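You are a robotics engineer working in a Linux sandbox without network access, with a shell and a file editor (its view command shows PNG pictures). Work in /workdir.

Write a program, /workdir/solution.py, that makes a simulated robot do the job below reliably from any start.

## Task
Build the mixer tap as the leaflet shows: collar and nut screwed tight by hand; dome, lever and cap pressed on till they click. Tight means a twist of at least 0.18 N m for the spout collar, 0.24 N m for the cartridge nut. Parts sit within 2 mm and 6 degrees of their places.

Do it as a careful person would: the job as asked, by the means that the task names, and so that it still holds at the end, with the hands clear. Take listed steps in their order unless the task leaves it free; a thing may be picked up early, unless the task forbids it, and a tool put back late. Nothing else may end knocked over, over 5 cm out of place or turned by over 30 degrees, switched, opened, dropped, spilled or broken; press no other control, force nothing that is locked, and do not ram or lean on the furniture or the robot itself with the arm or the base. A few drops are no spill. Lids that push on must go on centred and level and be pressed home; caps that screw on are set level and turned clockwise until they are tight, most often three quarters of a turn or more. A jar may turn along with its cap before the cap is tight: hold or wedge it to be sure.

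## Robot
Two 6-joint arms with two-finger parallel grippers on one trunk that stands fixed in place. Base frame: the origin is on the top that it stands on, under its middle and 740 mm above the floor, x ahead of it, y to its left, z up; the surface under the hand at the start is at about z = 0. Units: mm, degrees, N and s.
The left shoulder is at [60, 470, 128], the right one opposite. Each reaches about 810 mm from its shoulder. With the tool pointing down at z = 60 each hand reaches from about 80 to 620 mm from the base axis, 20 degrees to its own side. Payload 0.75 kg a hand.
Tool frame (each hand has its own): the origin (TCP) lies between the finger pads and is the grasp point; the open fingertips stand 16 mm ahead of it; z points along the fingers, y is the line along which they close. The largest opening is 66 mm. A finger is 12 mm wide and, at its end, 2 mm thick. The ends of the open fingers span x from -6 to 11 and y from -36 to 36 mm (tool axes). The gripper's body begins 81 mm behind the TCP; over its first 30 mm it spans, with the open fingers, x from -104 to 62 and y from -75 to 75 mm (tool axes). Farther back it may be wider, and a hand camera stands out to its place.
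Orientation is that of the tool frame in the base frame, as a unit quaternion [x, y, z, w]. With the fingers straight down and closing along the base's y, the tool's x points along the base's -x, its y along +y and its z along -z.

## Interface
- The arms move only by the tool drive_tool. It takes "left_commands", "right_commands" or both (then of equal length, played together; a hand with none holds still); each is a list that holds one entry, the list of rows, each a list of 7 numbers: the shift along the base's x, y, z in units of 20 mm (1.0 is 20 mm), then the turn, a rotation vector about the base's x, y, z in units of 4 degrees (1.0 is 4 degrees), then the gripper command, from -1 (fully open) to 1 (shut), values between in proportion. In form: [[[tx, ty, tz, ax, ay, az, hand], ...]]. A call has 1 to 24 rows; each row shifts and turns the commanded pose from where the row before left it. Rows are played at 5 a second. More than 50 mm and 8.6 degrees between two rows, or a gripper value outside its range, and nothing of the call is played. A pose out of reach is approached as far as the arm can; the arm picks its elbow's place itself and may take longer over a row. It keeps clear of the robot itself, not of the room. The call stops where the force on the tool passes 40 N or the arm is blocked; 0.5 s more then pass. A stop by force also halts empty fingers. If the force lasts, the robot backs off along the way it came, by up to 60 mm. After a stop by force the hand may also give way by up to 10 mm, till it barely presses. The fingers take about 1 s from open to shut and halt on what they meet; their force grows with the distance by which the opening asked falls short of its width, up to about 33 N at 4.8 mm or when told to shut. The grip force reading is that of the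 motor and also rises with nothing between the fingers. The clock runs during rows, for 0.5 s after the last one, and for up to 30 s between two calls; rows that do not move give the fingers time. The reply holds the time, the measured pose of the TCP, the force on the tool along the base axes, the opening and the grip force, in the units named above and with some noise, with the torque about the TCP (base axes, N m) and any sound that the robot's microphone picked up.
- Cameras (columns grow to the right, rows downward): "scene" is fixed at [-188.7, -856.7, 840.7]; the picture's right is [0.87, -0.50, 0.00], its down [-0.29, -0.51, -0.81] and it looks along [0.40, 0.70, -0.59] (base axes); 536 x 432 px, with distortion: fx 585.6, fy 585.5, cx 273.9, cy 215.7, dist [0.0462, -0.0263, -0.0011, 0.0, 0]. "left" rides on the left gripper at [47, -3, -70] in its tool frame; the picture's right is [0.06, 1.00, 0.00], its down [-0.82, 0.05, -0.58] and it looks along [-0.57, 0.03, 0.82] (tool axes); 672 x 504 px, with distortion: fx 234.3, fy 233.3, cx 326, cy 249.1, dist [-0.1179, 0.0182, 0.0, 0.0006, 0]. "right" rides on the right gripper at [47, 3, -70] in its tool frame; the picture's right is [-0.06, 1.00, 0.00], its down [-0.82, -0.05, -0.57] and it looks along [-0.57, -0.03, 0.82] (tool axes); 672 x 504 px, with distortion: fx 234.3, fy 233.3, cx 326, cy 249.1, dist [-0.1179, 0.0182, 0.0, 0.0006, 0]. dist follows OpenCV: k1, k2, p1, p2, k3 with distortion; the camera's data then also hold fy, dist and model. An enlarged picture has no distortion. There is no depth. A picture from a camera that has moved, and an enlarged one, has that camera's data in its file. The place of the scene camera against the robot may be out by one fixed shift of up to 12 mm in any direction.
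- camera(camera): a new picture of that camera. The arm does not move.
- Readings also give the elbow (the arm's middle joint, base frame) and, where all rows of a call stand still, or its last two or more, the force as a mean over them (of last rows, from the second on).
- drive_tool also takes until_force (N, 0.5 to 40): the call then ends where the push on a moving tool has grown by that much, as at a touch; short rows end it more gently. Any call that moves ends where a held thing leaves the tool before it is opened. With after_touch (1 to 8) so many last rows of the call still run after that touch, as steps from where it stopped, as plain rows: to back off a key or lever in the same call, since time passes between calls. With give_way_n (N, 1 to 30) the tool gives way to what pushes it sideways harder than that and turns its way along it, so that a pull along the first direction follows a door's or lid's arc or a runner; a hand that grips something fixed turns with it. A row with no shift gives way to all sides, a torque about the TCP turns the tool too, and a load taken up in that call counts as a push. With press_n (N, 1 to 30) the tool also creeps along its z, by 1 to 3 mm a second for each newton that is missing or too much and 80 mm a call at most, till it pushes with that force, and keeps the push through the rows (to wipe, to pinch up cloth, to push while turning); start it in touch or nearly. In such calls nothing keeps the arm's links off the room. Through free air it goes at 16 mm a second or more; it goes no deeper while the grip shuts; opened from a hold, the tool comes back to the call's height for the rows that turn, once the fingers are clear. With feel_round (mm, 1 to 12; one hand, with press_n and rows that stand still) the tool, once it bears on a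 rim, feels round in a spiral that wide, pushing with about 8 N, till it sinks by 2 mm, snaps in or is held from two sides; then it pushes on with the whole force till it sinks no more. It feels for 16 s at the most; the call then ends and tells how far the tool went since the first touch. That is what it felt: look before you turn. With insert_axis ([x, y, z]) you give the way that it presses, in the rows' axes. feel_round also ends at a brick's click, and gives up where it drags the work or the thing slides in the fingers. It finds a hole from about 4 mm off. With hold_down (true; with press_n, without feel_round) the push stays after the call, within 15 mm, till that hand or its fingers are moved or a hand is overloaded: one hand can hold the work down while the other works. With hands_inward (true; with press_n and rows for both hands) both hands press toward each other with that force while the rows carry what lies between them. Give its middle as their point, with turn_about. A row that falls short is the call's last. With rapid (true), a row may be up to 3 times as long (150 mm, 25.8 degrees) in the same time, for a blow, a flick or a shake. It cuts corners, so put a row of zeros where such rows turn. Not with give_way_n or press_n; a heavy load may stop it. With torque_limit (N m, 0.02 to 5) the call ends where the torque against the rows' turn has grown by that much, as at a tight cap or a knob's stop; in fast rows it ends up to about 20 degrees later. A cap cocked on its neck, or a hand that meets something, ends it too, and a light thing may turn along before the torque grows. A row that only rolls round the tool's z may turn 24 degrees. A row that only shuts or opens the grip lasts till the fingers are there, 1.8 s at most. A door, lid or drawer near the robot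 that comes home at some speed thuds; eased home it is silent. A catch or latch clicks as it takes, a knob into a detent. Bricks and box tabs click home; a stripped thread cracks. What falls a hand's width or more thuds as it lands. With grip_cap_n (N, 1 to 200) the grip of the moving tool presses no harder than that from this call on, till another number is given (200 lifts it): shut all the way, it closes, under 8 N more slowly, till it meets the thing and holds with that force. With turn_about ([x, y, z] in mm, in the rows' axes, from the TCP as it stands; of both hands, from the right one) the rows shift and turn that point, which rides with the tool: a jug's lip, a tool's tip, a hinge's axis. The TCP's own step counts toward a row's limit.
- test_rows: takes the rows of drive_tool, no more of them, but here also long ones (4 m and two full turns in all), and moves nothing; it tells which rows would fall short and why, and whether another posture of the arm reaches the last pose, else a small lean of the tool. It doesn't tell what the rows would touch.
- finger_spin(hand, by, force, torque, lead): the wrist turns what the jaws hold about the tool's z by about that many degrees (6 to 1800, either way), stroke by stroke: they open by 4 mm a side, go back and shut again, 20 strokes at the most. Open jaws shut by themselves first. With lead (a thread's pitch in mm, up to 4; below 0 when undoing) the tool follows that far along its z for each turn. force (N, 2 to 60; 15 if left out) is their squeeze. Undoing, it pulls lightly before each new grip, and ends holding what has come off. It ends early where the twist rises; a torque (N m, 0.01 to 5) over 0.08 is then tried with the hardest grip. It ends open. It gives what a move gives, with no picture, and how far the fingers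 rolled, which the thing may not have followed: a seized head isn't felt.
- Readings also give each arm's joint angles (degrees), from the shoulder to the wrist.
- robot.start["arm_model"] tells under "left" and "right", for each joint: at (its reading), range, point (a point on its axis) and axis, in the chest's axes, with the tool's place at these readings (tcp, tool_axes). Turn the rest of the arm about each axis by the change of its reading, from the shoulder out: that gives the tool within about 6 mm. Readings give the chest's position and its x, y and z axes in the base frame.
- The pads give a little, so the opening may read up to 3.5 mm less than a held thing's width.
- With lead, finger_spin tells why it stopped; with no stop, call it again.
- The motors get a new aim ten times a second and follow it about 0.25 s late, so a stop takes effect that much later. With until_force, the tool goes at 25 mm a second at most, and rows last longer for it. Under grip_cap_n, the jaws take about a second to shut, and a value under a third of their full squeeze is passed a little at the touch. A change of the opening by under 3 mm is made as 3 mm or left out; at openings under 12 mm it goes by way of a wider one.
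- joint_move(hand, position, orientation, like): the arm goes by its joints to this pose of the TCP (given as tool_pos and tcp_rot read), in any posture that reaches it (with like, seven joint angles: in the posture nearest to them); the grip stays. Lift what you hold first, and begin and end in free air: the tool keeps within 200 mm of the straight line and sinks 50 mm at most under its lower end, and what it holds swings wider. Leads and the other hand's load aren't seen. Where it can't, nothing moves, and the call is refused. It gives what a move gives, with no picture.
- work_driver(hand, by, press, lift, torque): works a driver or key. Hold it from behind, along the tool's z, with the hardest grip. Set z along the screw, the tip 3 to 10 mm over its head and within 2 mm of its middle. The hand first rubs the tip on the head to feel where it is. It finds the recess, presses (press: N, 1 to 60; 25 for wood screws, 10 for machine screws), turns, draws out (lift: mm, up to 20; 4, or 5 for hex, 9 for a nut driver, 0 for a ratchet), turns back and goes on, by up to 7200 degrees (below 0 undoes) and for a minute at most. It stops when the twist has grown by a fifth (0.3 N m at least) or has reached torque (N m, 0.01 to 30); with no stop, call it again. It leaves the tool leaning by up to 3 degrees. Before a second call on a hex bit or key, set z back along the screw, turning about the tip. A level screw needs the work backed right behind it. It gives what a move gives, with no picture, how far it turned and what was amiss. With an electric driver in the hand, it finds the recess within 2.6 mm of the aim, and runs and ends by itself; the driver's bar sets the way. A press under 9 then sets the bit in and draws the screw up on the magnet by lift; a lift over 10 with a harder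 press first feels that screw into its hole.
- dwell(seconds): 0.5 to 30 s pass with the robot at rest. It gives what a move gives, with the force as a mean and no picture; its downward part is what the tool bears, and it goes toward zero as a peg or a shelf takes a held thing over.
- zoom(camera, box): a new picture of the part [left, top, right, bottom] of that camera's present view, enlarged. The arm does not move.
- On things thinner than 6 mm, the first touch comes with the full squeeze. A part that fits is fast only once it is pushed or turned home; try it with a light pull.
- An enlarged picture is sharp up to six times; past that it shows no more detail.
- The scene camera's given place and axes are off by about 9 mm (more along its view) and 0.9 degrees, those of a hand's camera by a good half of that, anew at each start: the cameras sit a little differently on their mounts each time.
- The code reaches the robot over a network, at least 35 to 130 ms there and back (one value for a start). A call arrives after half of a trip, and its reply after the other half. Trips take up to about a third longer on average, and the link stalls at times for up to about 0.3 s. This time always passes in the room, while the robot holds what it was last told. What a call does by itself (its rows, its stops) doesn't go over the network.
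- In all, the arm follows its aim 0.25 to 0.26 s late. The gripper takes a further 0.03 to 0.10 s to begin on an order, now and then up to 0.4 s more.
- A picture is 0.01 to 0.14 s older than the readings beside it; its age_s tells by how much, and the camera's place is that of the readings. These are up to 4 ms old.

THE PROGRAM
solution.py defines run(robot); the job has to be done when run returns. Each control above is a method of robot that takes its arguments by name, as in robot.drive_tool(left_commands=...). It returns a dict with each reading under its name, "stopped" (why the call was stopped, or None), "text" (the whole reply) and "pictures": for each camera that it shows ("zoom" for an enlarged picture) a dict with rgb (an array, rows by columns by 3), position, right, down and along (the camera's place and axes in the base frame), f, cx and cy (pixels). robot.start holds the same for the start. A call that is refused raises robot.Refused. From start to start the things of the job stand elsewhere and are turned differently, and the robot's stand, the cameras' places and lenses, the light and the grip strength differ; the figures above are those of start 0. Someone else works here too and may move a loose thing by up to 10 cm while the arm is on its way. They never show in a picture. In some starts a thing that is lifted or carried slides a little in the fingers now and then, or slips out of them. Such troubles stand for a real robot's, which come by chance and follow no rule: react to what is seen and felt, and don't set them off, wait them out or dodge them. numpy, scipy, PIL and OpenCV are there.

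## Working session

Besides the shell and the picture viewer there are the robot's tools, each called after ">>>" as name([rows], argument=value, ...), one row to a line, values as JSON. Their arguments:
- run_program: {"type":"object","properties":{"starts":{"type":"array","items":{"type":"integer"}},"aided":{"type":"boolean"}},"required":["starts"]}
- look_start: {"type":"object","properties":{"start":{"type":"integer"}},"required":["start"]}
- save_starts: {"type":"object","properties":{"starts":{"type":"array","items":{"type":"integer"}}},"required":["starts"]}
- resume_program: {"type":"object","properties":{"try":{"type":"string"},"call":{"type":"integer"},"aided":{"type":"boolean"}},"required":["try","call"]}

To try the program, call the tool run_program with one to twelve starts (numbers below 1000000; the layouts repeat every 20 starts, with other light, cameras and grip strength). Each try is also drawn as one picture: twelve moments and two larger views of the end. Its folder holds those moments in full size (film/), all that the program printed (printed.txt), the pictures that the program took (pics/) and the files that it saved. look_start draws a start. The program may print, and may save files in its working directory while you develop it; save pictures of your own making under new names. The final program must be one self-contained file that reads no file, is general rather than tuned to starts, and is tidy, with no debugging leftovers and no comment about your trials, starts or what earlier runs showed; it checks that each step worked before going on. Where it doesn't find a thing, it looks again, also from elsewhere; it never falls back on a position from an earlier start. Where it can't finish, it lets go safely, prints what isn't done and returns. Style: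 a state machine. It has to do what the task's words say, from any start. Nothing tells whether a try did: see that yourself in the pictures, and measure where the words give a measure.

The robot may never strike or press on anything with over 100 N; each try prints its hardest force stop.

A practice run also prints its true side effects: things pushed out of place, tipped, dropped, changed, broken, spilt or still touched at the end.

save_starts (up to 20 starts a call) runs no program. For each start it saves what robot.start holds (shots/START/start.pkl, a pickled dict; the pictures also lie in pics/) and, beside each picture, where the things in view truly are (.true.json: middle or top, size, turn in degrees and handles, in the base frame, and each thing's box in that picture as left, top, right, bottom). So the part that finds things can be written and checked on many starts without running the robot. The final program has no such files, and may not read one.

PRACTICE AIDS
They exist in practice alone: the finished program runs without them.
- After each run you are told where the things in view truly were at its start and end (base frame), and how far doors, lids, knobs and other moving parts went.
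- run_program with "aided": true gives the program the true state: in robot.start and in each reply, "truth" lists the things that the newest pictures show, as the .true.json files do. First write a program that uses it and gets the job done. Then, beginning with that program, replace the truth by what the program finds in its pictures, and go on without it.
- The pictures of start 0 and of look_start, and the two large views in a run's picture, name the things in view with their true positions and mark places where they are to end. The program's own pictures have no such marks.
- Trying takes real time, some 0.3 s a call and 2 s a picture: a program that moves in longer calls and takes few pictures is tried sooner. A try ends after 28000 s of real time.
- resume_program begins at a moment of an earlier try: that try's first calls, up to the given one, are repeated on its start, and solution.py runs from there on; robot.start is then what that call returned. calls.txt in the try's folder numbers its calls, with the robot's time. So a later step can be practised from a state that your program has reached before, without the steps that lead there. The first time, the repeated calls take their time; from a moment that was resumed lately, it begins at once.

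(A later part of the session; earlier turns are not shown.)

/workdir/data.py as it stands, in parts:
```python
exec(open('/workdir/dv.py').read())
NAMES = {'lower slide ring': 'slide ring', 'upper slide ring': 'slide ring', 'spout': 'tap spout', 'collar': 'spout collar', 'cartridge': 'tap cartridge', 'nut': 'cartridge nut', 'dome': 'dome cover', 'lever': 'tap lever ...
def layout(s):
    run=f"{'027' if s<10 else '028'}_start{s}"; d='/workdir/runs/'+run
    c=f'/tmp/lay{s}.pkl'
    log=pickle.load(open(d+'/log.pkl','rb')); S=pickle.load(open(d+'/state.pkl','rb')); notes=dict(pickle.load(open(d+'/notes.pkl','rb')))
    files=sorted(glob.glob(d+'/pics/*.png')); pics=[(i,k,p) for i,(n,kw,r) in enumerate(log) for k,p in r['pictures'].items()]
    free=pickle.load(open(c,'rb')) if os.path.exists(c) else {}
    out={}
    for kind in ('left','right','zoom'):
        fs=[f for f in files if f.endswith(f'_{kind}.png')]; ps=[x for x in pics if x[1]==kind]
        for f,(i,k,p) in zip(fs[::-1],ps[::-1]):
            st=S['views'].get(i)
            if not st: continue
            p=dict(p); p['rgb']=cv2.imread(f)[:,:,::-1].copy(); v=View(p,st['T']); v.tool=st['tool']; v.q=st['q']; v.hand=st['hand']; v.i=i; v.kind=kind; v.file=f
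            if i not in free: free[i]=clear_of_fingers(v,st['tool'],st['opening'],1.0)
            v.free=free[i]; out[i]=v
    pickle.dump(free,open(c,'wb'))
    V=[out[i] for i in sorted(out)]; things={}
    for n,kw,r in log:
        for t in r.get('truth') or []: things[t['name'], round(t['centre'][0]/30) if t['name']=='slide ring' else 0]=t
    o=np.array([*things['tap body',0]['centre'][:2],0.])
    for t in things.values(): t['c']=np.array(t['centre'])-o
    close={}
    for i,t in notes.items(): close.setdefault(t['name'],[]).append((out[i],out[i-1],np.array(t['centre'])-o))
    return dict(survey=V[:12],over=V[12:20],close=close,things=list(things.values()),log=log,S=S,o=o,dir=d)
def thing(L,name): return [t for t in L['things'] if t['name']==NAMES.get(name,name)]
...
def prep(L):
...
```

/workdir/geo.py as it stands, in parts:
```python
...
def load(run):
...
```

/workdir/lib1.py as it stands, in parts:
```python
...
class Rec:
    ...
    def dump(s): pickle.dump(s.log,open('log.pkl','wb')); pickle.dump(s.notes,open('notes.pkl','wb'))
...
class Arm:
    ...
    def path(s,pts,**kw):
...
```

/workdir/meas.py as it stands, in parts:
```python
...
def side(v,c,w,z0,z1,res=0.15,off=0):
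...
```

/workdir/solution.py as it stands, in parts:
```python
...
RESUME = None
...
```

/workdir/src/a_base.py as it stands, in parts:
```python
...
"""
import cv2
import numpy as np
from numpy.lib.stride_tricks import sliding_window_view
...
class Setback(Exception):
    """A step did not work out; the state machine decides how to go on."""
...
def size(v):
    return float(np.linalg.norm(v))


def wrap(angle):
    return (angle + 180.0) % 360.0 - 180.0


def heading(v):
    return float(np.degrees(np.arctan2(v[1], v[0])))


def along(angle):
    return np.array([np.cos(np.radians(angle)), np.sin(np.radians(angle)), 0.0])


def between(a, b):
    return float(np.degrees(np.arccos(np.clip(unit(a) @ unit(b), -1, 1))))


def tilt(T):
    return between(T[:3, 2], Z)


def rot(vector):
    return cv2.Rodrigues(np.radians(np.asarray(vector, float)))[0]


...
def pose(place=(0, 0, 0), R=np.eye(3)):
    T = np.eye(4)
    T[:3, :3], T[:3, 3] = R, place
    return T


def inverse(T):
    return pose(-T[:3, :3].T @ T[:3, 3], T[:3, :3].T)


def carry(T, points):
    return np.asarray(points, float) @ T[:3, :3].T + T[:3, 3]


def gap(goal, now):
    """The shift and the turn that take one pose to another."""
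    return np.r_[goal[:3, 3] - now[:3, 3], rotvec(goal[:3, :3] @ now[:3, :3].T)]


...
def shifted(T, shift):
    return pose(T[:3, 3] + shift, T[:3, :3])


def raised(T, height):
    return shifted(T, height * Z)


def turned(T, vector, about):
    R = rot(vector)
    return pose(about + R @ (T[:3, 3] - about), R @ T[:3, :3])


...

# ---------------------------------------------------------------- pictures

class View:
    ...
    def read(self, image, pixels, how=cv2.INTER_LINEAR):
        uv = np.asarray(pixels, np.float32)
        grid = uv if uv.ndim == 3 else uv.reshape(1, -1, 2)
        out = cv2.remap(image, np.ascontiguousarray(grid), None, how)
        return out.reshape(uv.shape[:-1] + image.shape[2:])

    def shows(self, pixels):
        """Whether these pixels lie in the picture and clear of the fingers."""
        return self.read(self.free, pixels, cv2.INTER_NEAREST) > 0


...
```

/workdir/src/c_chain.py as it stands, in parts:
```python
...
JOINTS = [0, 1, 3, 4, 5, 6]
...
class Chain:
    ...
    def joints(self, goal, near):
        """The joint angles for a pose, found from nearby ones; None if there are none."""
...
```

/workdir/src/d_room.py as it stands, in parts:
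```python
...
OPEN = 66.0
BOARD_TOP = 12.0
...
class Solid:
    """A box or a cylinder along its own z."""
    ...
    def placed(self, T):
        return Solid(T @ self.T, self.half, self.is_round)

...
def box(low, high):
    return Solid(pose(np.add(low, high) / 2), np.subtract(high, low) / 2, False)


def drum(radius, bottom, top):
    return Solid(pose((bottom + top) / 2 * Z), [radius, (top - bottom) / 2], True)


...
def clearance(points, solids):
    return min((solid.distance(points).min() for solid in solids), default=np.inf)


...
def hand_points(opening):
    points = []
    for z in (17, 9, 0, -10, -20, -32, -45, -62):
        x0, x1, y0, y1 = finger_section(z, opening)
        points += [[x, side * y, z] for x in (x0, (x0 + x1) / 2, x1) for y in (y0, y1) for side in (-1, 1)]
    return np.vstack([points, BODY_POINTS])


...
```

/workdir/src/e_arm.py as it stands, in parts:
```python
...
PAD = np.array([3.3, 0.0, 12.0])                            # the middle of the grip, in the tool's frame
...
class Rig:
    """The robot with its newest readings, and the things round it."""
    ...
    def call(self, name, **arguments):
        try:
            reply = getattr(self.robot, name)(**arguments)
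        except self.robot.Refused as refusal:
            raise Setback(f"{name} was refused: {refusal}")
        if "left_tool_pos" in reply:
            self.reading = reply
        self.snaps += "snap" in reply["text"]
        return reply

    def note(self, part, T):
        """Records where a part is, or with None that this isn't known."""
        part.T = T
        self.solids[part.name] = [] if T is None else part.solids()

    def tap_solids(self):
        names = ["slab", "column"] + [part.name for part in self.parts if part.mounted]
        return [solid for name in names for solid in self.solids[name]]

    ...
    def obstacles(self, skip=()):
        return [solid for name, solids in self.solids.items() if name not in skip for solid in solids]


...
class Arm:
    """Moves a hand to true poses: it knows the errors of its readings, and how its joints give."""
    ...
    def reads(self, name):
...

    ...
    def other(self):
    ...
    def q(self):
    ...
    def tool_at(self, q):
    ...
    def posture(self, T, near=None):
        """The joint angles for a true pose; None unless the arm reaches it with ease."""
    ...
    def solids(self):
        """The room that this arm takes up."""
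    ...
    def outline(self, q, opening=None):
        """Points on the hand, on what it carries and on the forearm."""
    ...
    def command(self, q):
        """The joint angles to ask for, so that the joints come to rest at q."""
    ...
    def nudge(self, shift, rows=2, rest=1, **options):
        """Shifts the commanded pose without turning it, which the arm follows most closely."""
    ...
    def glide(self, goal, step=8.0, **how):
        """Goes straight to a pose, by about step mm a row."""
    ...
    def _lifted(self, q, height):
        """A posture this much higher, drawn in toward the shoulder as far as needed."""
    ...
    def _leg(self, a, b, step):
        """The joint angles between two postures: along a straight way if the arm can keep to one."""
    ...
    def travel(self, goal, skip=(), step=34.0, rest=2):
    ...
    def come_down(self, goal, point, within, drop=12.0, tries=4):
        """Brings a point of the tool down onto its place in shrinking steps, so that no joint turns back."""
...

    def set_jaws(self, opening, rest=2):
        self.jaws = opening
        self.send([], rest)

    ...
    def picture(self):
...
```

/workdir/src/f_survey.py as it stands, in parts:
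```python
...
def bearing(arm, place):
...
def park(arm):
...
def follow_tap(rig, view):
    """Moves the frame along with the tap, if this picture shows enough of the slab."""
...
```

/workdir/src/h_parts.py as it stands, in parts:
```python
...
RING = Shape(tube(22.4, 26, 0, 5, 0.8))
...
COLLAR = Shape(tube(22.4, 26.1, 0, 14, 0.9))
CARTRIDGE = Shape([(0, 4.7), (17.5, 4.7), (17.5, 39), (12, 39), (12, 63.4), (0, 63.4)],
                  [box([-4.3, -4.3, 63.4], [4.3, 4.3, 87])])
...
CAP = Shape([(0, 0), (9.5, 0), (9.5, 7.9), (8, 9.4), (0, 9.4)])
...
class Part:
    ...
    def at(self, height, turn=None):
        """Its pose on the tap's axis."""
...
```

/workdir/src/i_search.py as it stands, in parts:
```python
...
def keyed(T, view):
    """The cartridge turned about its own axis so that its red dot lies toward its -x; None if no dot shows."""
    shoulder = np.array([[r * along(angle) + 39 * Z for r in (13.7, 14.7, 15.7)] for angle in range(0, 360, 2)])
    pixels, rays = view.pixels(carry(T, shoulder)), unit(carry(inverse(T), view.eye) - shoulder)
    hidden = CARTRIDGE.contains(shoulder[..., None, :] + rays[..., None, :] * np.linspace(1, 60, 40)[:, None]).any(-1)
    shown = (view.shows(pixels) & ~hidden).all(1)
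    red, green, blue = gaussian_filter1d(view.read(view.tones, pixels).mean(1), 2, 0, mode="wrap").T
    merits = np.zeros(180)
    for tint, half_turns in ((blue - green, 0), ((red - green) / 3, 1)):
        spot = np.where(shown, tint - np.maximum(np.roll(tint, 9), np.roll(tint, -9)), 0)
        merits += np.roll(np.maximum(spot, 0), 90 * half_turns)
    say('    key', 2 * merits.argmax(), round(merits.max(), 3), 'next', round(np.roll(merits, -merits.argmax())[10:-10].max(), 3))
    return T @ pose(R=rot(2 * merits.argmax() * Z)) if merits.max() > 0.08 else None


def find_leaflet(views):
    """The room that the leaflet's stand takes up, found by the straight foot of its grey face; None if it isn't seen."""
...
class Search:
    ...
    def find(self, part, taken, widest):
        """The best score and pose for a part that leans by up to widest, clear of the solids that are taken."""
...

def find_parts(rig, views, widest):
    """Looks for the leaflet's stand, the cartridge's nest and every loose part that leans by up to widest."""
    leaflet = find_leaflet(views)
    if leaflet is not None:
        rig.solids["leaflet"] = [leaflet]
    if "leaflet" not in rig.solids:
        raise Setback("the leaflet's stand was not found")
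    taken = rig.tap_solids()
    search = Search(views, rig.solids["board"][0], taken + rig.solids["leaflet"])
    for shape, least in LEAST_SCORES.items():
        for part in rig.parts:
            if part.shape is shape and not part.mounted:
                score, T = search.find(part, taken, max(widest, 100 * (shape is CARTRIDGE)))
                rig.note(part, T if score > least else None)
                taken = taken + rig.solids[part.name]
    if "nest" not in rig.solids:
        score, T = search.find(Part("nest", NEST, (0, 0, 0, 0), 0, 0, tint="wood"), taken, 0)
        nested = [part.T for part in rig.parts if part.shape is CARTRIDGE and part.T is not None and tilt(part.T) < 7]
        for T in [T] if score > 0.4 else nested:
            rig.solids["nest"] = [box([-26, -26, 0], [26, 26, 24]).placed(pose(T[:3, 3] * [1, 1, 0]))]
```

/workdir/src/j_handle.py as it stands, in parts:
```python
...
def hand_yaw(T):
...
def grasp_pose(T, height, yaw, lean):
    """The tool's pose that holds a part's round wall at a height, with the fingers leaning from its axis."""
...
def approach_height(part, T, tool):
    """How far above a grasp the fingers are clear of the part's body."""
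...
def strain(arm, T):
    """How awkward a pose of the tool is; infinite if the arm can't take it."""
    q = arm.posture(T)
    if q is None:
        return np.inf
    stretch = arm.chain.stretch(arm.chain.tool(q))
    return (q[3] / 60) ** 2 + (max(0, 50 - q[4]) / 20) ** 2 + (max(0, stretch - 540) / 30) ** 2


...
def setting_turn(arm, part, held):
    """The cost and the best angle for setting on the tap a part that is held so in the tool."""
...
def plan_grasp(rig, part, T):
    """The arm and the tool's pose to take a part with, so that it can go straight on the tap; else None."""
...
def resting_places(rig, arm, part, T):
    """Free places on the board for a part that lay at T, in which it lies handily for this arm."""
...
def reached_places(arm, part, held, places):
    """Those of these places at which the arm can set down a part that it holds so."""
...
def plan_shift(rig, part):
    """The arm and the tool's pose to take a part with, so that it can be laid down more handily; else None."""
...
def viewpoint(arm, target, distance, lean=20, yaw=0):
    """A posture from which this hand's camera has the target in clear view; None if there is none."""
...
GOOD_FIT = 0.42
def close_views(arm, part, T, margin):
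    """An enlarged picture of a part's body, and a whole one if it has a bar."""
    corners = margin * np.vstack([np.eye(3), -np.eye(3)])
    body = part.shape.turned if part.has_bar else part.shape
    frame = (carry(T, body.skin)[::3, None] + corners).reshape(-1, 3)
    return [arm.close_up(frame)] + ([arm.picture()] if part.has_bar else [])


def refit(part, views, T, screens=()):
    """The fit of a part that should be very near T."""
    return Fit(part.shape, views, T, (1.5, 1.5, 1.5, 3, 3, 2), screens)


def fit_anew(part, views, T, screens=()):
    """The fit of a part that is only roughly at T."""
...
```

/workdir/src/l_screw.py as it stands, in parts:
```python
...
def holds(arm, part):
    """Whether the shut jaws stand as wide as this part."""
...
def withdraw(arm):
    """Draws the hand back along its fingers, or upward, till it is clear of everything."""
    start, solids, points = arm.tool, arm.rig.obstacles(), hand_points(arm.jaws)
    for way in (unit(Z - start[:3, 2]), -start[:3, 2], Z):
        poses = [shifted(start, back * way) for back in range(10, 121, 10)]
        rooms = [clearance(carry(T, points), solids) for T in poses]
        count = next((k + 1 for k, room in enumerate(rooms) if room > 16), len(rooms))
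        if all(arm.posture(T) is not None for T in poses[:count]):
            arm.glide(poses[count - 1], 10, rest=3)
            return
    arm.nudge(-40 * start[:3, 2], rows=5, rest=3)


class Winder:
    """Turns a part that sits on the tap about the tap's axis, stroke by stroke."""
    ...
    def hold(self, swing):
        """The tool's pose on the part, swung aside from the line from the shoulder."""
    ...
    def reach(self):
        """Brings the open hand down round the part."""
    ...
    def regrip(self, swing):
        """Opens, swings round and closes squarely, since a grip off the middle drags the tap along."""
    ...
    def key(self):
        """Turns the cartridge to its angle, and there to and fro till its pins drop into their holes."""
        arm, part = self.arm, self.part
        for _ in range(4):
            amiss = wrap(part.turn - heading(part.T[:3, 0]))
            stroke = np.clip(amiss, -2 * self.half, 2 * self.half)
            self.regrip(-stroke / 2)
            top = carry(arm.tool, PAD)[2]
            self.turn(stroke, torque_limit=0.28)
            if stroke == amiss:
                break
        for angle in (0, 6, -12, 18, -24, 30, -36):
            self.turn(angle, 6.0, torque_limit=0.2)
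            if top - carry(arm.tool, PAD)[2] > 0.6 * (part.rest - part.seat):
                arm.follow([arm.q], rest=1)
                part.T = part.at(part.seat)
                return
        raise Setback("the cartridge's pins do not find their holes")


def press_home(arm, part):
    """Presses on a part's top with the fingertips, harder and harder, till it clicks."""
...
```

```bash
cd /workdir && python - <<'EOF'
s=open('src/j_handle.py').read()
s=s.replace('''    body = part.shape.turned if part.has_bar else part.shape
    frame = (carry(T, body.skin)''','''    frame = (carry(T, part.shape.turned.skin)''')
s=s.replace('''    return Fit(part.shape, views, T, (1.5, 1.5, 1.5, 3, 3, 2), screens)''','''    shape = part.shape if part.has_bar else part.shape.turned
    return Fit(shape, views, T, (1.5, 1.5, 1.5, 3, 3, 2 if part.has_bar else 0.01), screens)''')
s+='''

def find_near(arm, part, T, screens):
    """The fit of a part that should be at T, from new pictures; it is sought more widely if it isn't."""
    views = close_views(arm, part, T, 12)
    fit = refit(part, views, T, screens)
    say('   refit', part.name, round(fit.score, 2), fit.count, gap(fit.T, T))
    if fit.score < GOOD_FIT + 0.05:
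        fit = max(fit, fit_anew(part, views, T, screens), key=lambda one: one.score)
        say('   anew', round(fit.score, 2), fit.count, gap(fit.T, T))
    if part.shape is CARTRIDGE:
        fit.T = keyed(fit.T, views[0])
    return fit
'''
open('src/j_handle.py','w').write(s)
s=open('src/i_search.py').read()
s=s.replace('''toward its -x; None if no dot shows."""''','''toward its -x, if either dot shows."""''').replace("if merits.max() > 0.08 else None","if merits.max() > 0.07 else T")
s=s.replace('''def find_parts(rig, views, widest):
    """Looks for the leaflet's stand, the cartridge's nest and every loose part that leans by up to widest."""''','''def find_parts(rig, views, fallen, ruled_out):
    """Looks for the leaflet's stand, the cartridge's nest and every loose part.

    The part that is named as fallen may lie any way up, and is not within the solids that are ruled out.
    """''')
s=s.replace('''                score, T = search.find(part, taken, max(widest, 100 * (shape is CARTRIDGE)))''','''                widest = 180 if part is fallen else 100 if shape is CARTRIDGE else 25
                score, T = search.find(part, taken + (ruled_out if part is fallen else []), widest)''')
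open('src/i_search.py','w').write(s)
s=open('src/l_screw.py').read()
s=s.replace("start, solids, points = arm.tool, arm.rig.obstacles(), hand_points(arm.jaws)","start, solids, points = arm.tool, arm.rig.obstacles(), np.vstack([hand_points(arm.jaws), hand_points(0)])")
open('src/l_screw.py','w').write(s)
s=open('src/e_arm.py').read()
s=s.replace('''    def set_jaws(''','''    def hold(self, part, T):
        """Records where a part is in the hand."""
        self.held = inverse(self.tool) @ T
        self.cargo = carry(self.held, part.shape.skin)

    def let_go(self, opening):
        self.held, self.cargo = None, np.zeros((0, 3))
        self.set_jaws(opening)

    def set_jaws(''')
open('src/e_arm.py','w').write(s)
s=open('src/a_base.py').read()
s=s.replace('import cv2\n','from itertools import islice\n\nimport cv2\n')
open('src/a_base.py','w').write(s)
EOF
cat > src/m_job.py <<'EOF'


# ---------------------------------------------------------------- the state machine

MOST_SETBACKS = 10      # for one part


class Job:
    """Each state does one step, checks it, and gives the next state; a setback leads to recover."""

    def __init__(self, robot):
        self.rig = Rig(robot)
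        self.part, self.arm = self.rig.parts[0], self.rig.arms[0]
        self.setbacks = 0
        self.searches = 0
        self.entries = 0
        self.snaps = 0
        self.ruled_out = []

    def run(self, state):
        while state is not None:
            say_state(self, state)
            try:
                state = state()
            except Setback as setback:
                print(f"{self.part.name}, {state.__name__}: {setback}")
                say('SETBACK', self.part.name, state.__name__, setback)
                self.setbacks += 1
                if state == self.give_up:
                    state = None
                else:
                    state = self.recover if self.setbacks < MOST_SETBACKS else self.give_up
        missing = [part.name for part in self.rig.parts if not part.done]
        print("Not done: " + ", ".join(missing) if missing else "The tap is built.")

    def nearest_arm(self, place):
        return min(self.rig.arms, key=lambda arm: size(arm.shoulder - place))

    def check_hold(self):
        """Makes sure that the part is still in the hand, and sees where; gives its pose."""
        arm, part = self.arm, self.part
        if not holds(arm, part):
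            raise Setback("it has slipped out of the fingers")
        fit = find_near(arm, part, arm.tool @ arm.held, self.rig.tap_solids())
        if fit.score < GOOD_FIT - 0.1:
            raise Setback("it can't be made out between the fingers")
        arm.hold(part, fit.T)
        say_part(self, fit.T)
        return fit.T

    # finding

    def survey(self):
        survey(self.rig)
        return self.scan

    def scan(self):
        """Looks over the whole table, each time from other viewpoints."""
        views = overview(self.rig, (0, 20, -20)[self.searches % 3])
        find_parts(self.rig, views, self.part if self.searches > 1 else None, self.ruled_out)
        self.searches += 1
        self.ruled_out = []
        return self.choose

    def choose(self):
        part = next((part for part in self.rig.parts if not part.done), None)
        if part is None:
            return self.finish
        if part is not self.part:
            self.part, self.setbacks, self.searches, self.entries = part, 0, 1, 0
        if part.T is None:
            raise Setback("it was not found")
        return self.examine

    def examine(self):
        """Looks closely at the part where it is believed to lie."""
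        rig, part = self.rig, self.part
        target = carry(part.T, part.shape.core)
        arm = self.arm = self.nearest_arm(target)
        park(arm.other)
        arm.jaws = OPEN
        arm.travel(viewpoint(arm, target, 170, yaw=(0, 30, -30)[self.setbacks % 3]), rest=4)
        views = close_views(arm, part, part.T, 14)
        fit = fit_anew(part, views, part.T, rig.tap_solids())
        say('   examined', round(fit.score, 2), fit.count, gap(fit.T, part.T))
        collar = next(other for other in rig.parts if other.shape is COLLAR)
        if part.shape is RING and collar.T is not None:
            step = pose((RING.high - COLLAR.high) * Z)
            alike = refit(collar, views, fit.T @ step, rig.tap_solids())
            say('   as collar', round(alike.score, 2))
            if alike.score > max(fit.score, GOOD_FIT):
                rig.note(part, collar.T @ inverse(step))
                rig.note(collar, alike.T)
                raise Setback("this one is the collar")
        if fit.score < GOOD_FIT:
            self.ruled_out = part.solids()[:1]
            rig.note(part, None)
            raise Setback("it is not where it was seen")
        rig.note(part, keyed(fit.T, views[0]) if part.shape is CARTRIDGE else fit.T)
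        say_part(self, part.T)
        return self.grasp

    # fetching

    def grasp(self):
        """Takes the part, if possible so that it can go straight on the tap."""
        rig, part = self.rig, self.part
        plan = plan_grasp(rig, part, part.T) or plan_shift(rig, part)
        if plan is None:
            raise Setback("no hand can take it as it lies")
        arm, tool = plan
        self.arm, above = arm, approach_height(part, part.T, tool)
        say('   plan', arm.hand, 'yaw', round(hand_yaw(tool)), 'lean', round(between(tool[:3, 2], -Z)), 'pad', carry(inverse(part.T) @ tool, PAD))
        park(arm.other)
        arm.jaws = part.opening
        arm.travel(arm.posture(raised(tool, above)), rest=3)
        fit = find_near(arm, part, part.T, rig.tap_solids())
        if fit.score < GOOD_FIT - 0.05 or between(fit.T[:3, 2], part.T[:3, 2]) > 10:
            raise Setback("it no longer lies as it did")
        tool = shifted(tool, carry(fit.T, part.grip * Z) - carry(part.T, part.grip * Z))
        rig.note(part, fit.T)
        arm.come_down(tool, PAD, (1.2, 0.8), drop=above - 5, tries=2)
        say('   at part', gap(tool, arm.tool), arm.reads('contact_force'))
        arm.set_jaws(0)
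        if not holds(arm, part):
            raise Setback("the fingers did not close on it")
        arm.hold(part, part.T)
        on_holder = tilt(part.T) < 7 and (part.has_bar or part.T[2, 3] > BOARD_TOP + 6)
        rig.solids[part.name] = []
        if on_holder:
            holder = drum(part.shape.radius, 0, part.T[2, 3] + part.shape.high)
            rig.solids[part.name + "'s holder"] = [holder.placed(pose(part.T[:3, 3] * [1, 1, 0]))]
        arm.glide(raised(arm.tool, part.lift), 5, rest=3)
        self.check_hold()
        return self.bring

    def bring(self):
        """Brings the part over the tap."""
        arm, part = self.arm, self.part
        cost, turn = setting_turn(arm, part, arm.held)
        say('   setting', round(cost, 1), round(turn))
        if cost == np.inf:
            return self.lay_down
        arm.travel(arm.posture(part.at(part.clear + 14, turn) @ inverse(arm.held)), step=22, rest=3)
        follow_tap(self.rig, arm.picture())
        T = self.check_hold()
        return self.insert if tilt(T) < 6 else self.bring

    def lay_down(self):
        """Lays the part on a free place of the board, turned so that it can be taken better."""
        rig, arm, part = self.rig, self.arm, self.part
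        places = list(islice(reached_places(arm, part, arm.held, resting_places(rig, arm, part, part.T)), 12))
        if not places:
            raise Setback("there is no place to lay it down")
        place = next((place for place in places if plan_grasp(rig, part, place) is not None), places[0])
        say('   place', place[:3, 3], place[:3, 2], place[:3, 0])
        arm.travel(arm.posture(raised(place, 22) @ inverse(arm.held)), step=22, rest=2)
        self.check_hold()
        arm.glide(raised(place, -1) @ inverse(arm.held), 3)
        rig.note(part, arm.tool @ arm.held)
        arm.let_go(part.opening)
        withdraw(arm)
        return self.examine

    # mounting

    def insert(self):
        """Lowers the part onto the tap till it rests; each new try aims a little to another side."""
        rig, arm, part = self.rig, self.arm, self.part
        turn = setting_turn(arm, part, arm.held)[1]
        aim = 0.7 * min(1, self.entries) * along(bearing(arm, np.zeros(3)) + 180 + 135 * (self.entries - 1))
        self.entries, self.snaps = self.entries + 1, rig.snaps

        def tool_for(height):
            return shifted(part.at(height, turn), aim) @ inverse(arm.held)

        ok = arm.come_down(tool_for(part.entry + 2), arm.held[:3, 3], (0.7, 0.8))
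        say('   hover', ok, (arm.tool @ arm.held)[:3, 3], arm.reads('contact_force'))
        arm.nudge(-8 * Z, rows=4)
        say('   entered', (arm.tool @ arm.held)[:3, 3], arm.reads('contact_force'))
        T = self.check_hold()
        if T[2, 3] > max(part.entry - 3, part.rest + 1) or tilt(T) > 8:
            raise Setback("it has caught at the rim")
        lowest = part.seat if part.shape is CARTRIDGE and abs(wrap(turn - part.turn)) < 1 else part.rest
        if T[2, 3] > lowest + 8:
            arm.glide(tool_for(lowest + 4), 3, rest=0)
        arm.glide(tool_for(lowest - 3), 3)
        T = arm.tool @ arm.held
        say('   down', T[:3, 3], round(tilt(T), 1), arm.reads('contact_force'))
        if T[2, 3] > part.rest + 2 or not holds(arm, part):
            raise Setback("it does not go down")
        part.mounted = True
        rig.note(part, part.at(max(T[2, 3], part.seat), heading(T[:3, 0])))
        arm.let_go(part.opening)
        return self.fasten

    def fasten(self):
        if self.part.twist is not None:
            return self.screw
        if self.part.tip_gap is not None:
            return self.press
        return self.key if self.part.shape is CARTRIDGE and self.part.T[2, 3] > self.part.seat + 2 else self.inspect

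    def winder(self):
        """The nearer hand, opened round the part."""
        arm = self.nearest_arm(np.zeros(3))
        if arm is not self.arm:
            withdraw(self.arm)
        self.arm = arm
        winder = Winder(arm, self.part)
        winder.reach()
        return winder

    def screw(self):
        self.winder().screw()
        self.arm.set_jaws(self.part.opening)
        return self.inspect

    def key(self):
        self.winder().key()
        self.arm.set_jaws(self.part.opening)
        return self.inspect

    def press(self):
        if self.rig.snaps == self.snaps:
            withdraw(self.arm)
            if self.arm is not self.nearest_arm(np.zeros(3)):
                park(self.arm)
                self.arm = self.arm.other
            press_home(self.arm, self.part)
        if self.rig.snaps == self.snaps:
            raise Setback("it has not clicked")
        return self.inspect

    def inspect(self):
        """Backs away and sees whether the part sits in its place."""
        rig, arm, part = self.rig, self.arm, self.part
        rig.note(part, part.at(part.seat))
        withdraw(arm)
        if arm.jaws < OPEN:
            arm.set_jaws(OPEN)
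        follow_tap(rig, arm.picture())
        screens = [solid for solid in rig.tap_solids() if solid not in rig.solids[part.name]]
        fit = refit(part, close_views(arm, part, part.T, 10), part.T, screens)
        say('   inspected', part.name, round(fit.score, 2), fit.count, gap(fit.T, part.T))
        say_part(self, fit.T)
        part.done = True
        return self.choose

    # ending, and going on after a setback

    def recover(self):
        """Gets the hand free, and goes back to the step that has to be done again."""
        rig, arm, part = self.rig, self.arm, self.part
        if "board" not in rig.solids:
            return self.survey
        if arm.held is not None and holds(arm, part):
            T = arm.tool @ arm.held
            if size(T[:2, 3]) < 15:
                arm.glide(raised(arm.tool, max(0, part.clear + 14 - T[2, 3])), 4)
            self.check_hold()
            return self.bring
        if arm.held is not None:
            rig.note(part, None)
        arm.let_go(max(arm.jaws, part.opening))
        withdraw(arm)
        if part.mounted:
            return self.fasten
        return self.scan if part.T is None else self.examine

    def give_up(self):
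        if self.arm.held is not None and holds(self.arm, self.part):
            self.lay_down()
        self.arm.let_go(OPEN)
        withdraw(self.arm)
        return self.finish() if "board" in self.rig.solids else None

    def finish(self):
        for arm in sorted(self.rig.arms, key=is_parked):
            park(arm)
        return None


def run(robot):
    job = Job(robot)
    job.run(job.survey)
EOF
cat > src/z_dev.py <<'EOF'


# ================================================================ development only
import pickle, time, traceback, os, collections
np.set_printoptions(precision=2, suppress=True, linewidth=170)
LOG = open('log.txt', 'w')
def say(*a):
    print(*a, file=LOG, flush=True)
class Rec:
    def __init__(s, robot):
        s._r = robot; s.start = robot.start; s.Refused = robot.Refused; s.log = [('start', {}, s._lite(robot.start))]; s.n0 = 0
    def _lite(s, r):
        r = dict(r); r['pictures'] = {k: {a: b for a, b in p.items() if a != 'rgb'} for k, p in r.get('pictures', {}).items()}; return r
    def __getattr__(s, n):
        def f(**kw):
            r = getattr(s._r, n)(**kw); s.log.append((n, kw, s._lite(r)))
            t = [l for l in r['text'].split('\n') if l and not l.startswith(('left', 'right', 'chest', 'time_s', 'taken', 'truth'))]
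            if t and n not in ('camera', 'zoom'): say('   #', s.n0 + len(s.log) - 1, n, ' | '.join(t)[:300])
            return r
        return f
VIEWS = {}
_old_view = Arm._view
def _new_view(self, picture):
    v = _old_view(self, picture); VIEWS[len(self.rig.robot.log) - 1] = dict(T=v.T, q=v.q, hand=self.hand, tool=v.T @ inverse(self.mount), opening=float(self.reads('opening')), held=self.held, white=self.white); return v
Arm._view = _new_view
NAMES = {'lower slide ring': 'slide ring', 'upper slide ring': 'slide ring', 'spout': 'tap spout', 'collar': 'spout collar', 'cartridge': 'tap cartridge', 'nut': 'cartridge nut', 'dome': 'dome cover', 'lever': 'tap lever', 'cap': 'lever cap'}
def truth(rig, name):
    for n, kw, r in rig.robot.log[::-1]:
        t = [t for t in r.get('truth') or [] if t['name'] == name]
        if t: return t
def say_part(job, T):
    rig, p = job.rig, job.part; ts, b = truth(rig, NAMES[p.name]), truth(rig, 'tap body'); x = ''
    if ts and b:
        R = rot((b[0]['yaw'] + 90) * Z); c = carry(T, p.shape.middle - {'cap': 2.7, 'cartridge': 2.35}.get(p.name, 0) * Z); f = lambda t: R.T @ (np.array(t['centre']) - [*b[0]['centre'][:2], 0]) - c
        t = min(ts, key=lambda t: size(f(t))); x = f"truth d {f(t).round(1)} tilt {t['tilt']} yaw {wrap(t['yaw'] - b[0]['yaw'] - 90 * (p.name == 'cartridge'))}"
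    say('   part', T[:3, 3], 'tilt', round(tilt(T), 1), 'yaw', round(heading(T[:3, 0]), 1), x, 'open', job.arm.reads('opening'))
def lag(arm):
    return arm.chain.joints(arm.aim, arm.q) - arm.q
T0 = time.time(); RESUME = None; STOP = lambda job, state: False
def say_state(job, state):
    rig = job.rig; n = rig.robot.n0 + len(rig.robot.log) - 1
    say('STATE', state.__name__, job.part.name, job.arm.hand, 'call', n, 't', rig.reading['time_s'], 'real', round(time.time() - T0))
    if state.__name__ not in ('choose', 'fasten', 'survey'): checkpoint(job, state, n)
    if STOP(job, state): raise KeyboardInterrupt
def checkpoint(job, state, n):
    rig = job.rig
    if not os.path.exists('ck_start.pkl'): pickle.dump((rig.start, rig.slab.image, rig.slab.known), open('ck_start.pkl', 'wb'))
    CK[n, state.__name__] = pickle.dumps(dict(solids={k: [(s.T, s.half, s.is_round) for s in v] for k, v in rig.solids.items()}, snaps=rig.snaps,
             arms=[{k: v for k, v in a.__dict__.items() if k not in ('rig', 'chain')} for a in rig.arms],
             parts=[{k: v for k, v in p.__dict__.items() if k in ('T', 'mounted', 'done')} for p in rig.parts], reading=rig.robot._lite(rig.reading),
             job={k: v for k, v in job.__dict__.items() if k not in ('rig', 'arm', 'part', 'ruled_out')}, arm=rig.arms.index(job.arm), part=rig.parts.index(job.part)))
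    pickle.dump(CK, open('ck.pkl', 'wb'))
CK = {}
def restore(robot, run, n, name=None):
    cks = pickle.load(open(f'/workdir/runs/{run}/ck.pkl', 'rb')); key = [k for k in cks if k[0] == n and name in (None, k[1])][0]; d = pickle.loads(cks[key])
    now = robot.start; robot.start, *slab = pickle.load(open(f'/workdir/runs/{run}/ck_start.pkl', 'rb')); job = Job(robot); rig = job.rig; robot.n0 = n
    rig.reading = now if 'left_tool_pos' in now else d['reading']; rig.snaps = d['snaps']
    rig.slab.image, rig.slab.known = slab; rig.solids = {k: [Solid(*s) for s in v] for k, v in d['solids'].items()}
    for a, s in zip(rig.arms, d['arms']): a.__dict__.update(s)
    for p, s in zip(rig.parts, d['parts']): p.__dict__.update(s)
    job.__dict__.update(d['job']); job.arm, job.part = rig.arms[d['arm']], rig.parts[d['part']]
    return job, getattr(job, key[1])
def main(job, state): job.run(state)
def run(robot):
    robot = Rec(robot)
    if RESUME: job, state = restore(robot, *RESUME)
    else: job = Job(robot); state = job.survey
    try: main(job, state)
    except KeyboardInterrupt: pass
    except Exception: print(traceback.format_exc()[-400:]); say(traceback.format_exc())
    finally:
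        pickle.dump(robot.log, open('log.pkl', 'wb')); pickle.dump(dict(views=VIEWS), open('state.pkl', 'wb')); say('real', round(time.time() - T0), 'cpu', round(time.process_time()))
EOF
cat > dry.py <<'EOF'
"""dev: kinematic dry run of the whole job on a layout; perception is faked from runs 027/028"""
import os
os.chdir('/tmp'); exec(open('/workdir/data.py').read()); exec(open('/workdir/src/z_dev.py').read()); os.chdir('/workdir')
class Dry:
    class Refused(Exception): pass
    def __init__(s,start): s.start=start; s.log=[('',{},{})]; s.time=0; s.n0=0
    def drive_tool(s,**kw):
        rig=s.job.rig; s.r=dict(rig.reading); s.r['stopped']=None; s.r['text']=''
        for arm in rig.arms:
            rows=kw.get(arm.hand+'_commands')
            if rows:
                s.time+=len(rows[0])/5+.5; q=arm.q; c=arm.chain.joints(arm.aim,q)
                for _ in range(4): q=q+c-arm.command(q)
                T=arm.chain.tool(q); h=arm.hand; j=np.zeros(7); j[JOINTS]=q
                s.r[h+'_joint angles']=list(j); s.r[h+'_tool_pos']=list(T[:3,3]); s.r[h+'_opening']=arm.jaws or s.job.part.width-1
                if arm.jaws==s.job.part.tip_gap: s.r['text']='snap'
        s.r['time_s']=round(s.time); s.log.append(('',{},{})); return s.r
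class F:
    def __init__(s,shape,views,guess,*a,**k): s.T=guess; s.score=.6; s.count=100
def pic(arm,*a): return None
Fit=F; Arm.picture=pic; Arm.close_up=pic; checkpoint=lambda *a:None; follow_tap=lambda *a:True; keyed=lambda T,v:T; fit_anew=lambda part,views,T,s=():F(0,0,T); say_part=lambda *a:None
def _screw(s): s.regrip(s.half); s.turn(-2*s.half); out.append(f'half{s.half}')
Winder.screw=_screw
_ov=overview
def overview(rig,sw):
    v=_ov(rig,sw); out.append(f'views{len(v)}'); return v
def say(*a):
    t=' '.join(map(str,a))
    if VERB: print(t)
    if a[0]=='   plan': out.append(f'{job.part.name[:4]} {a[1][0]}{a[3]}/{a[5]}'+(f'^{a[7][2]-job.part.grip:.0f}' if a[7][2]-job.part.grip>.1 else ''))
    if a[0]=='   setting': out.append(f'c{a[1]}')
    if a[0]=='   place': out.append(f'LAY{a[1][:2].round()}')
VERB=sys.argv[1]=='-v'
for s in map(int,sys.argv[1+VERB:]):
    L=layout(s); prep(L); d=pickle.load(open(L['dir']+'/ck_seen.pkl','rb')); robot=Dry(d['start']); job=robot.job=Job(robot); rig=job.rig; rig.reading=d['reading']; out=[]; t0=time.time()
    rig.solids={k:[Solid(*x) for x in v] for k,v in d['solids'].items()}
    for a,x in zip(rig.arms,d['arms']): a.__dict__.update(x)
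    def find_parts(rig,*a):
        rig.solids['leaflet']=[find_leaflet(L['over'])]; c=pickle.load(open(f'/tmp/cand{s}.pkl','rb')); P=pickle.load(open(f'/tmp/pin{s}.pkl','rb'))
        rig.solids['nest']=[box([-56,-186,0],[-4,-134,24])]
        for p in rig.parts:
            T=P.get(p.name,c[p.name][1]); t=thing(L,p.name)[0]
            if p.shape is RING or p.shape is CAP: T=pose([*T[:2,3],24.5])
            if p.name=='spout': T=pose([120,T[1,3],12.6],rot(-1.7*Y))
            if p.name=='lever' or p.name=='cartridge' and tilt(T)<20: T=T@pose(R=rot(wrap(t['yaw']+90*(p.name=='lever')-heading(T[:3,0]))*Z))
            rig.note(p,T)
    job.run(job.scan); print(s,f'{robot.time:.0f}s cpu{time.time()-t0:.0f}',' '.join(out),flush=True)
EOF
export OMP_NUM_THREADS=1 OPENBLAS_NUM_THREADS=1; python dry.py 0 2>&1 | tail -20
```

```text
The tap is built.
0 557s cpu64 views10 lowe l120/25 c0.0 spou l-60/26 c0.4 uppe l120/25 c0.0 coll l152/25 c0.1 half58 cart r123/34 c0.5 nut r-103/24 c0.2 half58 dome r75/23 c0.1 leve r30/23 c1.1 cap r-120/25 c0.2
```

```bash
cd /workdir && python - <<'EOF'
s=open('src/j_handle.py').read()
s=s.replace('''    return (q[3] / 60) ** 2 + (max(0, 50 - q[4]) / 20) ** 2 + (max(0, stretch - 540) / 30) ** 2''','''    return size([q[3] / 60, max(0, 50 - q[4]) / 20, max(0, q[4] - 95) / 20, q[5] / 90, max(0, stretch - 540) / 30]) ** 2''')
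open('src/j_handle.py','w').write(s)
EOF
export OMP_NUM_THREADS=1 OPENBLAS_NUM_THREADS=1; (timeout 570 python dry.py 5 7 8 11 17 3 > /tmp/a.txt 2>&1 &) ; timeout 570 python dry.py 0 19 2 4 12 14 9 13 > /tmp/b.txt 2>&1; grep -hv "is built" /tmp/a.txt /tmp/b.txt | cut -c1-330
```

```text
5 539s cpu64 views10 lowe l15/30 c0.6 spou l-60/36 c0.6 uppe l15/30 c0.8 coll r123/15 c0.0 half58 cart r2/14 cinf LAY[ 120. -340.] cart r164/35 c3.8 nut r39/21 c0.0 half58 dome r52/13 c0.1 leve r40/18 c0.2 cap r45/15 c0.3
7 541s cpu87 views10 lowe l0/20 c0.5 spou l-60/26 c0.5 uppe l0/20 c0.5 coll l-8/25 c0.1 half58 cart r11/47 cinf LAY[-120.  -60.] cart r-90/35 c3.4 nut r12/21 c0.5 half58 dome r14/11 c0.1 leve r33/23 c0.8 cap r-15/25 c0.1
cartridge, grasp: no hand can take it as it lies
cartridge, grasp: no hand can take it as it lies
cartridge, grasp: no hand can take it as it lies
cartridge, grasp: no hand can take it as it lies
cartridge, grasp: no hand can take it as it lies
cartridge, grasp: no hand can take it as it lies
cartridge, grasp: no hand can take it as it lies
cartridge, grasp: no hand can take it as it lies
cartridge, grasp: no hand can take it as it lies
cartridge, grasp: no hand can take it as it lies
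Not done: cartridge, nut, dome, lever, cap
8 308s cpu114 views10 lowe l-15/20 c0.5 spou l-60/26 c0.5 uppe l0/20 c0.6 coll l-166/11 c0.1 half58
11 492s cpu98 views10 lowe l-60/20 c0.5 spou l-60/26 c0.5 uppe l-75/20 c0.6 coll l-104/25 c0.1 half58 cart r58/23 c0.7 nut r28/21 c0.6 half58 dome r39/27 c0.0 leve r-40/33 c2.5 cap r-15/25 c0.2
17 533s cpu98 views10 lowe l15/30 c0.5 spou l-60/36 c0.5 uppe l15/30 c0.5 coll r120/18 c0.0 half58 cart r-5/34 cinf LAY[ 120. -340.] cart r163/35 c3.7 nut r39/16 c0.2 half58 dome r44/13 c0.1 leve r36/18 c0.2 cap r30/15 c0.2
3 489s cpu90 views10 lowe l15/30 c0.6 spou l-60/36 c0.6 uppe l15/30 c0.7 coll r74/35 c0.2 half58 cart l-38/35 c2.2 nut r41/16 c0.2 half58 dome r1/2 c0.0 leve r31/17 c0.3 cap r45/15 c0.2
0 493s cpu63 views10 lowe l0/20 c0.4 spou l-60/26 c0.4 uppe l15/20 c0.4 coll l2/20 c0.6 half58 cart r123/34 c0.7 nut r47/21 c0.7 half58 dome r45/18 c0.5 leve r30/23 c1.2 cap r-15/25 c0.2
19 491s cpu83 views10 lowe l15/30 c0.5 spou l-60/36 c0.5 uppe l15/30 c0.6 coll l15/35 c0.1 half58 cart r0/20 c0.4 nut r34/16 c0.1 half58 dome r25/13 c0.1 leve r28/18 c0.3 cap r45/15 c0.2
2 501s cpu98 views10 lowe l0/20 c0.3 spou l-60/26 c0.4 uppe l15/20 c0.4 coll l179/1 c0.1 half58 cart l-36/26 c1.9 nut r82/20 c0.7 half58 dome r37/18 c0.5 leve r32/23 c1.2 cap r90/25 c0.2
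dome, bring: the right arm finds no free way
dome, bring: the right arm finds no free way
dome, bring: the right arm finds no free way
dome, bring: the right arm finds no free way
dome, bring: the right arm finds no free way
dome, bring: the right arm finds no free way
dome, bring: the right arm finds no free way
dome, bring: the right arm finds no free way
dome, bring: the right arm finds no free way
dome, bring: the right arm finds no free way
Not done: dome, lever, cap
4 372s cpu96 views10 lowe l0/20 c0.4 spou l-60/26 c0.5 uppe l0/20 c0.5 coll l-167/9 c0.1 half58 cart r57/23 c0.7 nut r59/21 c0.6 half58 dome r33/28 c0.0 c0.0 c0.0 c0.0 c0.0 c0.0 c0.0 c0.0 c0.0 c0.0 LAY[  80. -340.]
12 496s cpu99 views10 lowe l0/20 c0.3 spou l-60/26 c0.3 uppe l15/20 c0.3 coll l-167/6 c0.0 half58 cart r18/25 c0.9 nut r27/21 c0.6 half58 dome r1/5 c0.0 leve r35/23 c0.8 cap r90/25 c0.1
14 492s cpu89 views10 lowe l-15/20 c0.6 spou l-60/26 c0.6 uppe l0/20 c0.7 coll l-16/25 c0.2 half58 cart l-68/32 c1.0 nut r12/21 c0.7 half58 dome r34/18 c0.5 leve r38/23 c0.9 cap r-15/25 c0.2
```

```bash
cd /workdir && sed -i 's/^    job.run(job.scan); print/    if os.environ.get("DBG"): exec(open(os.environ["DBG"]).read()); continue\n    job.run(job.scan); print/' dry.py && cat > /tmp/d1.py <<'EOF'
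find_parts(rig)
for p in rig.parts[:4]: p.mounted=p.done=True; rig.note(p,p.at(p.seat))
if s==8:
    part=rig.parts[4]; T=part.T; print(T[:3,3],T[:3,2],carry(rig.solids['leaflet'][0].T,[-75,0,-157]), rig.solids['leaflet'][0].T[:3,1])
    for lean in (-120,-90,-60,50,70,90,110):
        for dy in (-45,-30,-15,0,15,30,45):
            tool=grasp_pose(T,60,heading(T[:3,2])+180+dy,lean) if lean>0 else grasp_pose(T,60,heading(T[:3,2])+dy,lean)
            P=carry(tool,hand_points(36)); print(lean,dy,tool[:3,2],{k:round(clearance(P,v),1) for k,v in rig.solids.items() if clearance(P,v)<4},[round(strain(a,tool),1) for a in rig.arms]) if lean in(70,90,-90) else 0
else:
    for p in rig.parts[4:6]: p.mounted=p.done=True; rig.note(p,p.at(p.seat))
    part=rig.parts[6]; arm,tool=plan_grasp(rig,part,part.T); print(part.T[:3,3],tilt(part.T)); park(arm.other); arm.jaws=66; job.part=part
    arm.travel(arm.posture(raised(tool,30))); arm.glide(tool); arm.jaws=0; arm.hold(part,part.T); rig.solids['dome']=[]; arm.glide(raised(tool,20))
    goal=arm.posture(part.at(part.clear+14,setting_turn(arm,part,arm.held)[1])@inverse(arm.held))
    for level in (230,280):
        c=[arm.q,arm._lifted(arm.q,level-arm.tool[2,3]),arm._lifted(goal,level-arm.tool_at(goal)[2,3]),goal]
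        for a,b in zip(c,c[1:]):
            print(level,[(arm.tool_at(q)[:3,3].round(),{k:round(clearance(arm.outline(q),v),1) for k,v in rig.solids.items() if clearance(arm.outline(q),v)<14}) for q in arm._leg(a,b,60)])
EOF
export OMP_NUM_THREADS=1 OPENBLAS_NUM_THREADS=1; DBG=/tmp/d1.py python dry.py 8 4 2>&1 | sed 's/np.float64//g; s/array//g' | cut -c1-420; tail -n 5 /tmp/b.txt | cut -c1-300
```

```text
[184.35  -5.6   17.67] [-0.07  1.   -0.01] [224.29   0.     0.4 ] [0. 1. 0.]
-90 -45 [-0.71 -0.04  0.71] {'table': (-49.2), 'board': (1.5), 'leaflet': (-66.7), 'cartridge': (1.2)} [inf, inf]
-90 -30 [-0.5  -0.02  0.87] {'table': (-50.0), 'board': (-0.8), 'leaflet': (-40.1), 'cartridge': (1.2)} [inf, inf]
-90 -15 [-0.26 -0.    0.97] {'table': (-49.9), 'board': (-2.9), 'leaflet': (-12.9), 'cartridge': (1.2)} [inf, inf]
-90 0 [-0.    0.01  1.  ] {'table': (-43.2), 'board': (-5.0), 'leaflet': (-3.3), 'cartridge': (1.2)} [inf, inf]
-90 15 [0.26 0.03 0.97] {'table': (-49.9), 'board': (-4.0), 'cartridge': (1.2)} [inf, inf]
-90 30 [0.5  0.05 0.87] {'table': (-50.0), 'board': (-5.3), 'cartridge': (1.2)} [inf, inf]
-90 45 [0.7  0.06 0.71] {'table': (-49.2), 'board': (-4.6), 'slab': (-4.6), 'cartridge': (1.2)} [inf, inf]
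70 -45 [-0.64 -0.38  0.67] {'table': (-50.0), 'board': (0.7), 'leaflet': (-64.0), 'cartridge': (0.7)} [inf, inf]
70 -30 [-0.45 -0.36  0.82] {'table': (-49.8), 'board': (-1.3), 'leaflet': (-42.0), 'cartridge': (0.7)} [inf, inf]
70 -15 [-0.22 -0.35  0.91] {'table': (-50.0), 'board': (-2.5), 'leaflet': (-14.9), 'cartridge': (0.7)} [inf, inf]
70 0 [ 0.02 -0.33  0.94] {'table': (-49.7), 'board': (-5.5), 'leaflet': (-2.9), 'cartridge': (0.7)} [inf, inf]
70 15 [ 0.27 -0.31  0.91] {'table': (-50.0), 'board': (-5.1), 'cartridge': (0.7)} [inf, inf]
70 30 [ 0.49 -0.3   0.82] {'table': (-49.8), 'board': (-5.5), 'cartridge': (0.7)} [inf, inf]
70 45 [ 0.69 -0.29  0.67] {'table': (-50.0), 'board': (-5.9), 'slab': (-6.1), 'cartridge': (0.7)} [inf, inf]
90 -45 [-0.71 -0.04  0.71] {'table': (-50.0), 'board': (1.5), 'leaflet': (-66.3), 'cartridge': (1.2)} [inf, inf]
90 -30 [-0.5  -0.02  0.87] {'table': (-49.9), 'board': (-0.8), 'leaflet': (-39.8), 'cartridge': (1.2)} [inf, inf]
90 -15 [-0.26 -0.    0.97] {'table': (-49.9), 'board': (-2.9), 'leaflet': (-12.8), 'cartridge': (1.2)} [inf, inf]
90 0 [-0.    0.01  1.  ] {'table': (-43.7), 'board': (-5.0), 'leaflet': (-3.2), 'cartridge': (1.2)} [inf, inf]
90 15 [0.26 0.03 0.97] {'table': (-49.9), 'board': (-4.0), 'cartridge': (1.2)} [inf, inf]
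90 30 [0.5  0.05 0.87] {'table': (-49.9), 'board': (-5.3), 'cartridge': (1.2)} [inf, inf]
90 45 [0.7  0.06 0.71] {'table': (-50.0), 'board': (-4.5), 'slab': (-4.5), 'cartridge': (1.2)} [inf, inf]
[142.24  11.05  11.43] 1.837262422625091
230 [(([138.,   8.,  65.]), {'column': (13.2), 'collar': (9.6)}), (([132.,   2.,  97.]), {}), (([124.,  -6., 142.]), {}), (([116., -14., 186.]), {}), (([111., -20., 218.]), {}), (([109., -22., 230.]), {})]
Traceback (most recent call last):
  File "/workdir/dry.py", line 47, in <module>
    if os.environ.get("DBG"): exec(open(os.environ["DBG"]).read()); continue
                              ~~~~^^^^^^^^^^^^^^^^^^^^^^^^^^^^^^^^
  File "<string>", line 17, in <module>
  File "/workdir/src/e_arm.py", line 233, in _leg
    way = gap(self.tool_at(b), self.tool_at(a))
              ~~~~~~~~~~~~^^^
  File "/workdir/src/e_arm.py", line 103, in tool_at
    return self.base @ self.chain.tool(q + self.offsets)
                                       ~~^~~~~~~~~~~~~~
TypeError: unsupported operand type(s) for +: 'NoneType' and 'float'
4 372s cpu96 views10 lowe l0/20 c0.4 spou l-60/26 c0.5 uppe l0/20 c0.5 coll l-167/9 c0.1 half58 cart r57/23 c0.7 nut r59/21 c0.6 half58 dome r33/28 c0.0 c0.0 c0.0 c0.0 c0.0 c0.0 c0.0 c0.0 c0.0 c0.0 LAY[  80. -340.]
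The tap is built.
12 496s cpu99 views10 lowe l0/20 c0.3 spou l-60/26 c0.3 uppe l15/20 c0.3 coll l-167/6 c0.0 half58 cart r18/25 c0.9 nut r27/21 c0.6 half58 dome r1/5 c0.0 leve r35/23 c0.8 cap r90/25 c0.1
The tap is built.
14 492s cpu89 views10 lowe l-15/20 c0.6 spou l-60/26 c0.6 uppe l0/20 c0.7 coll l-16/25 c0.2 half58 cart l-68/32 c1.0 nut r12/21 c0.7 half58 dome r34/18 c0.5 leve r38/23 c0.9 cap r-15/25 c0.2
```

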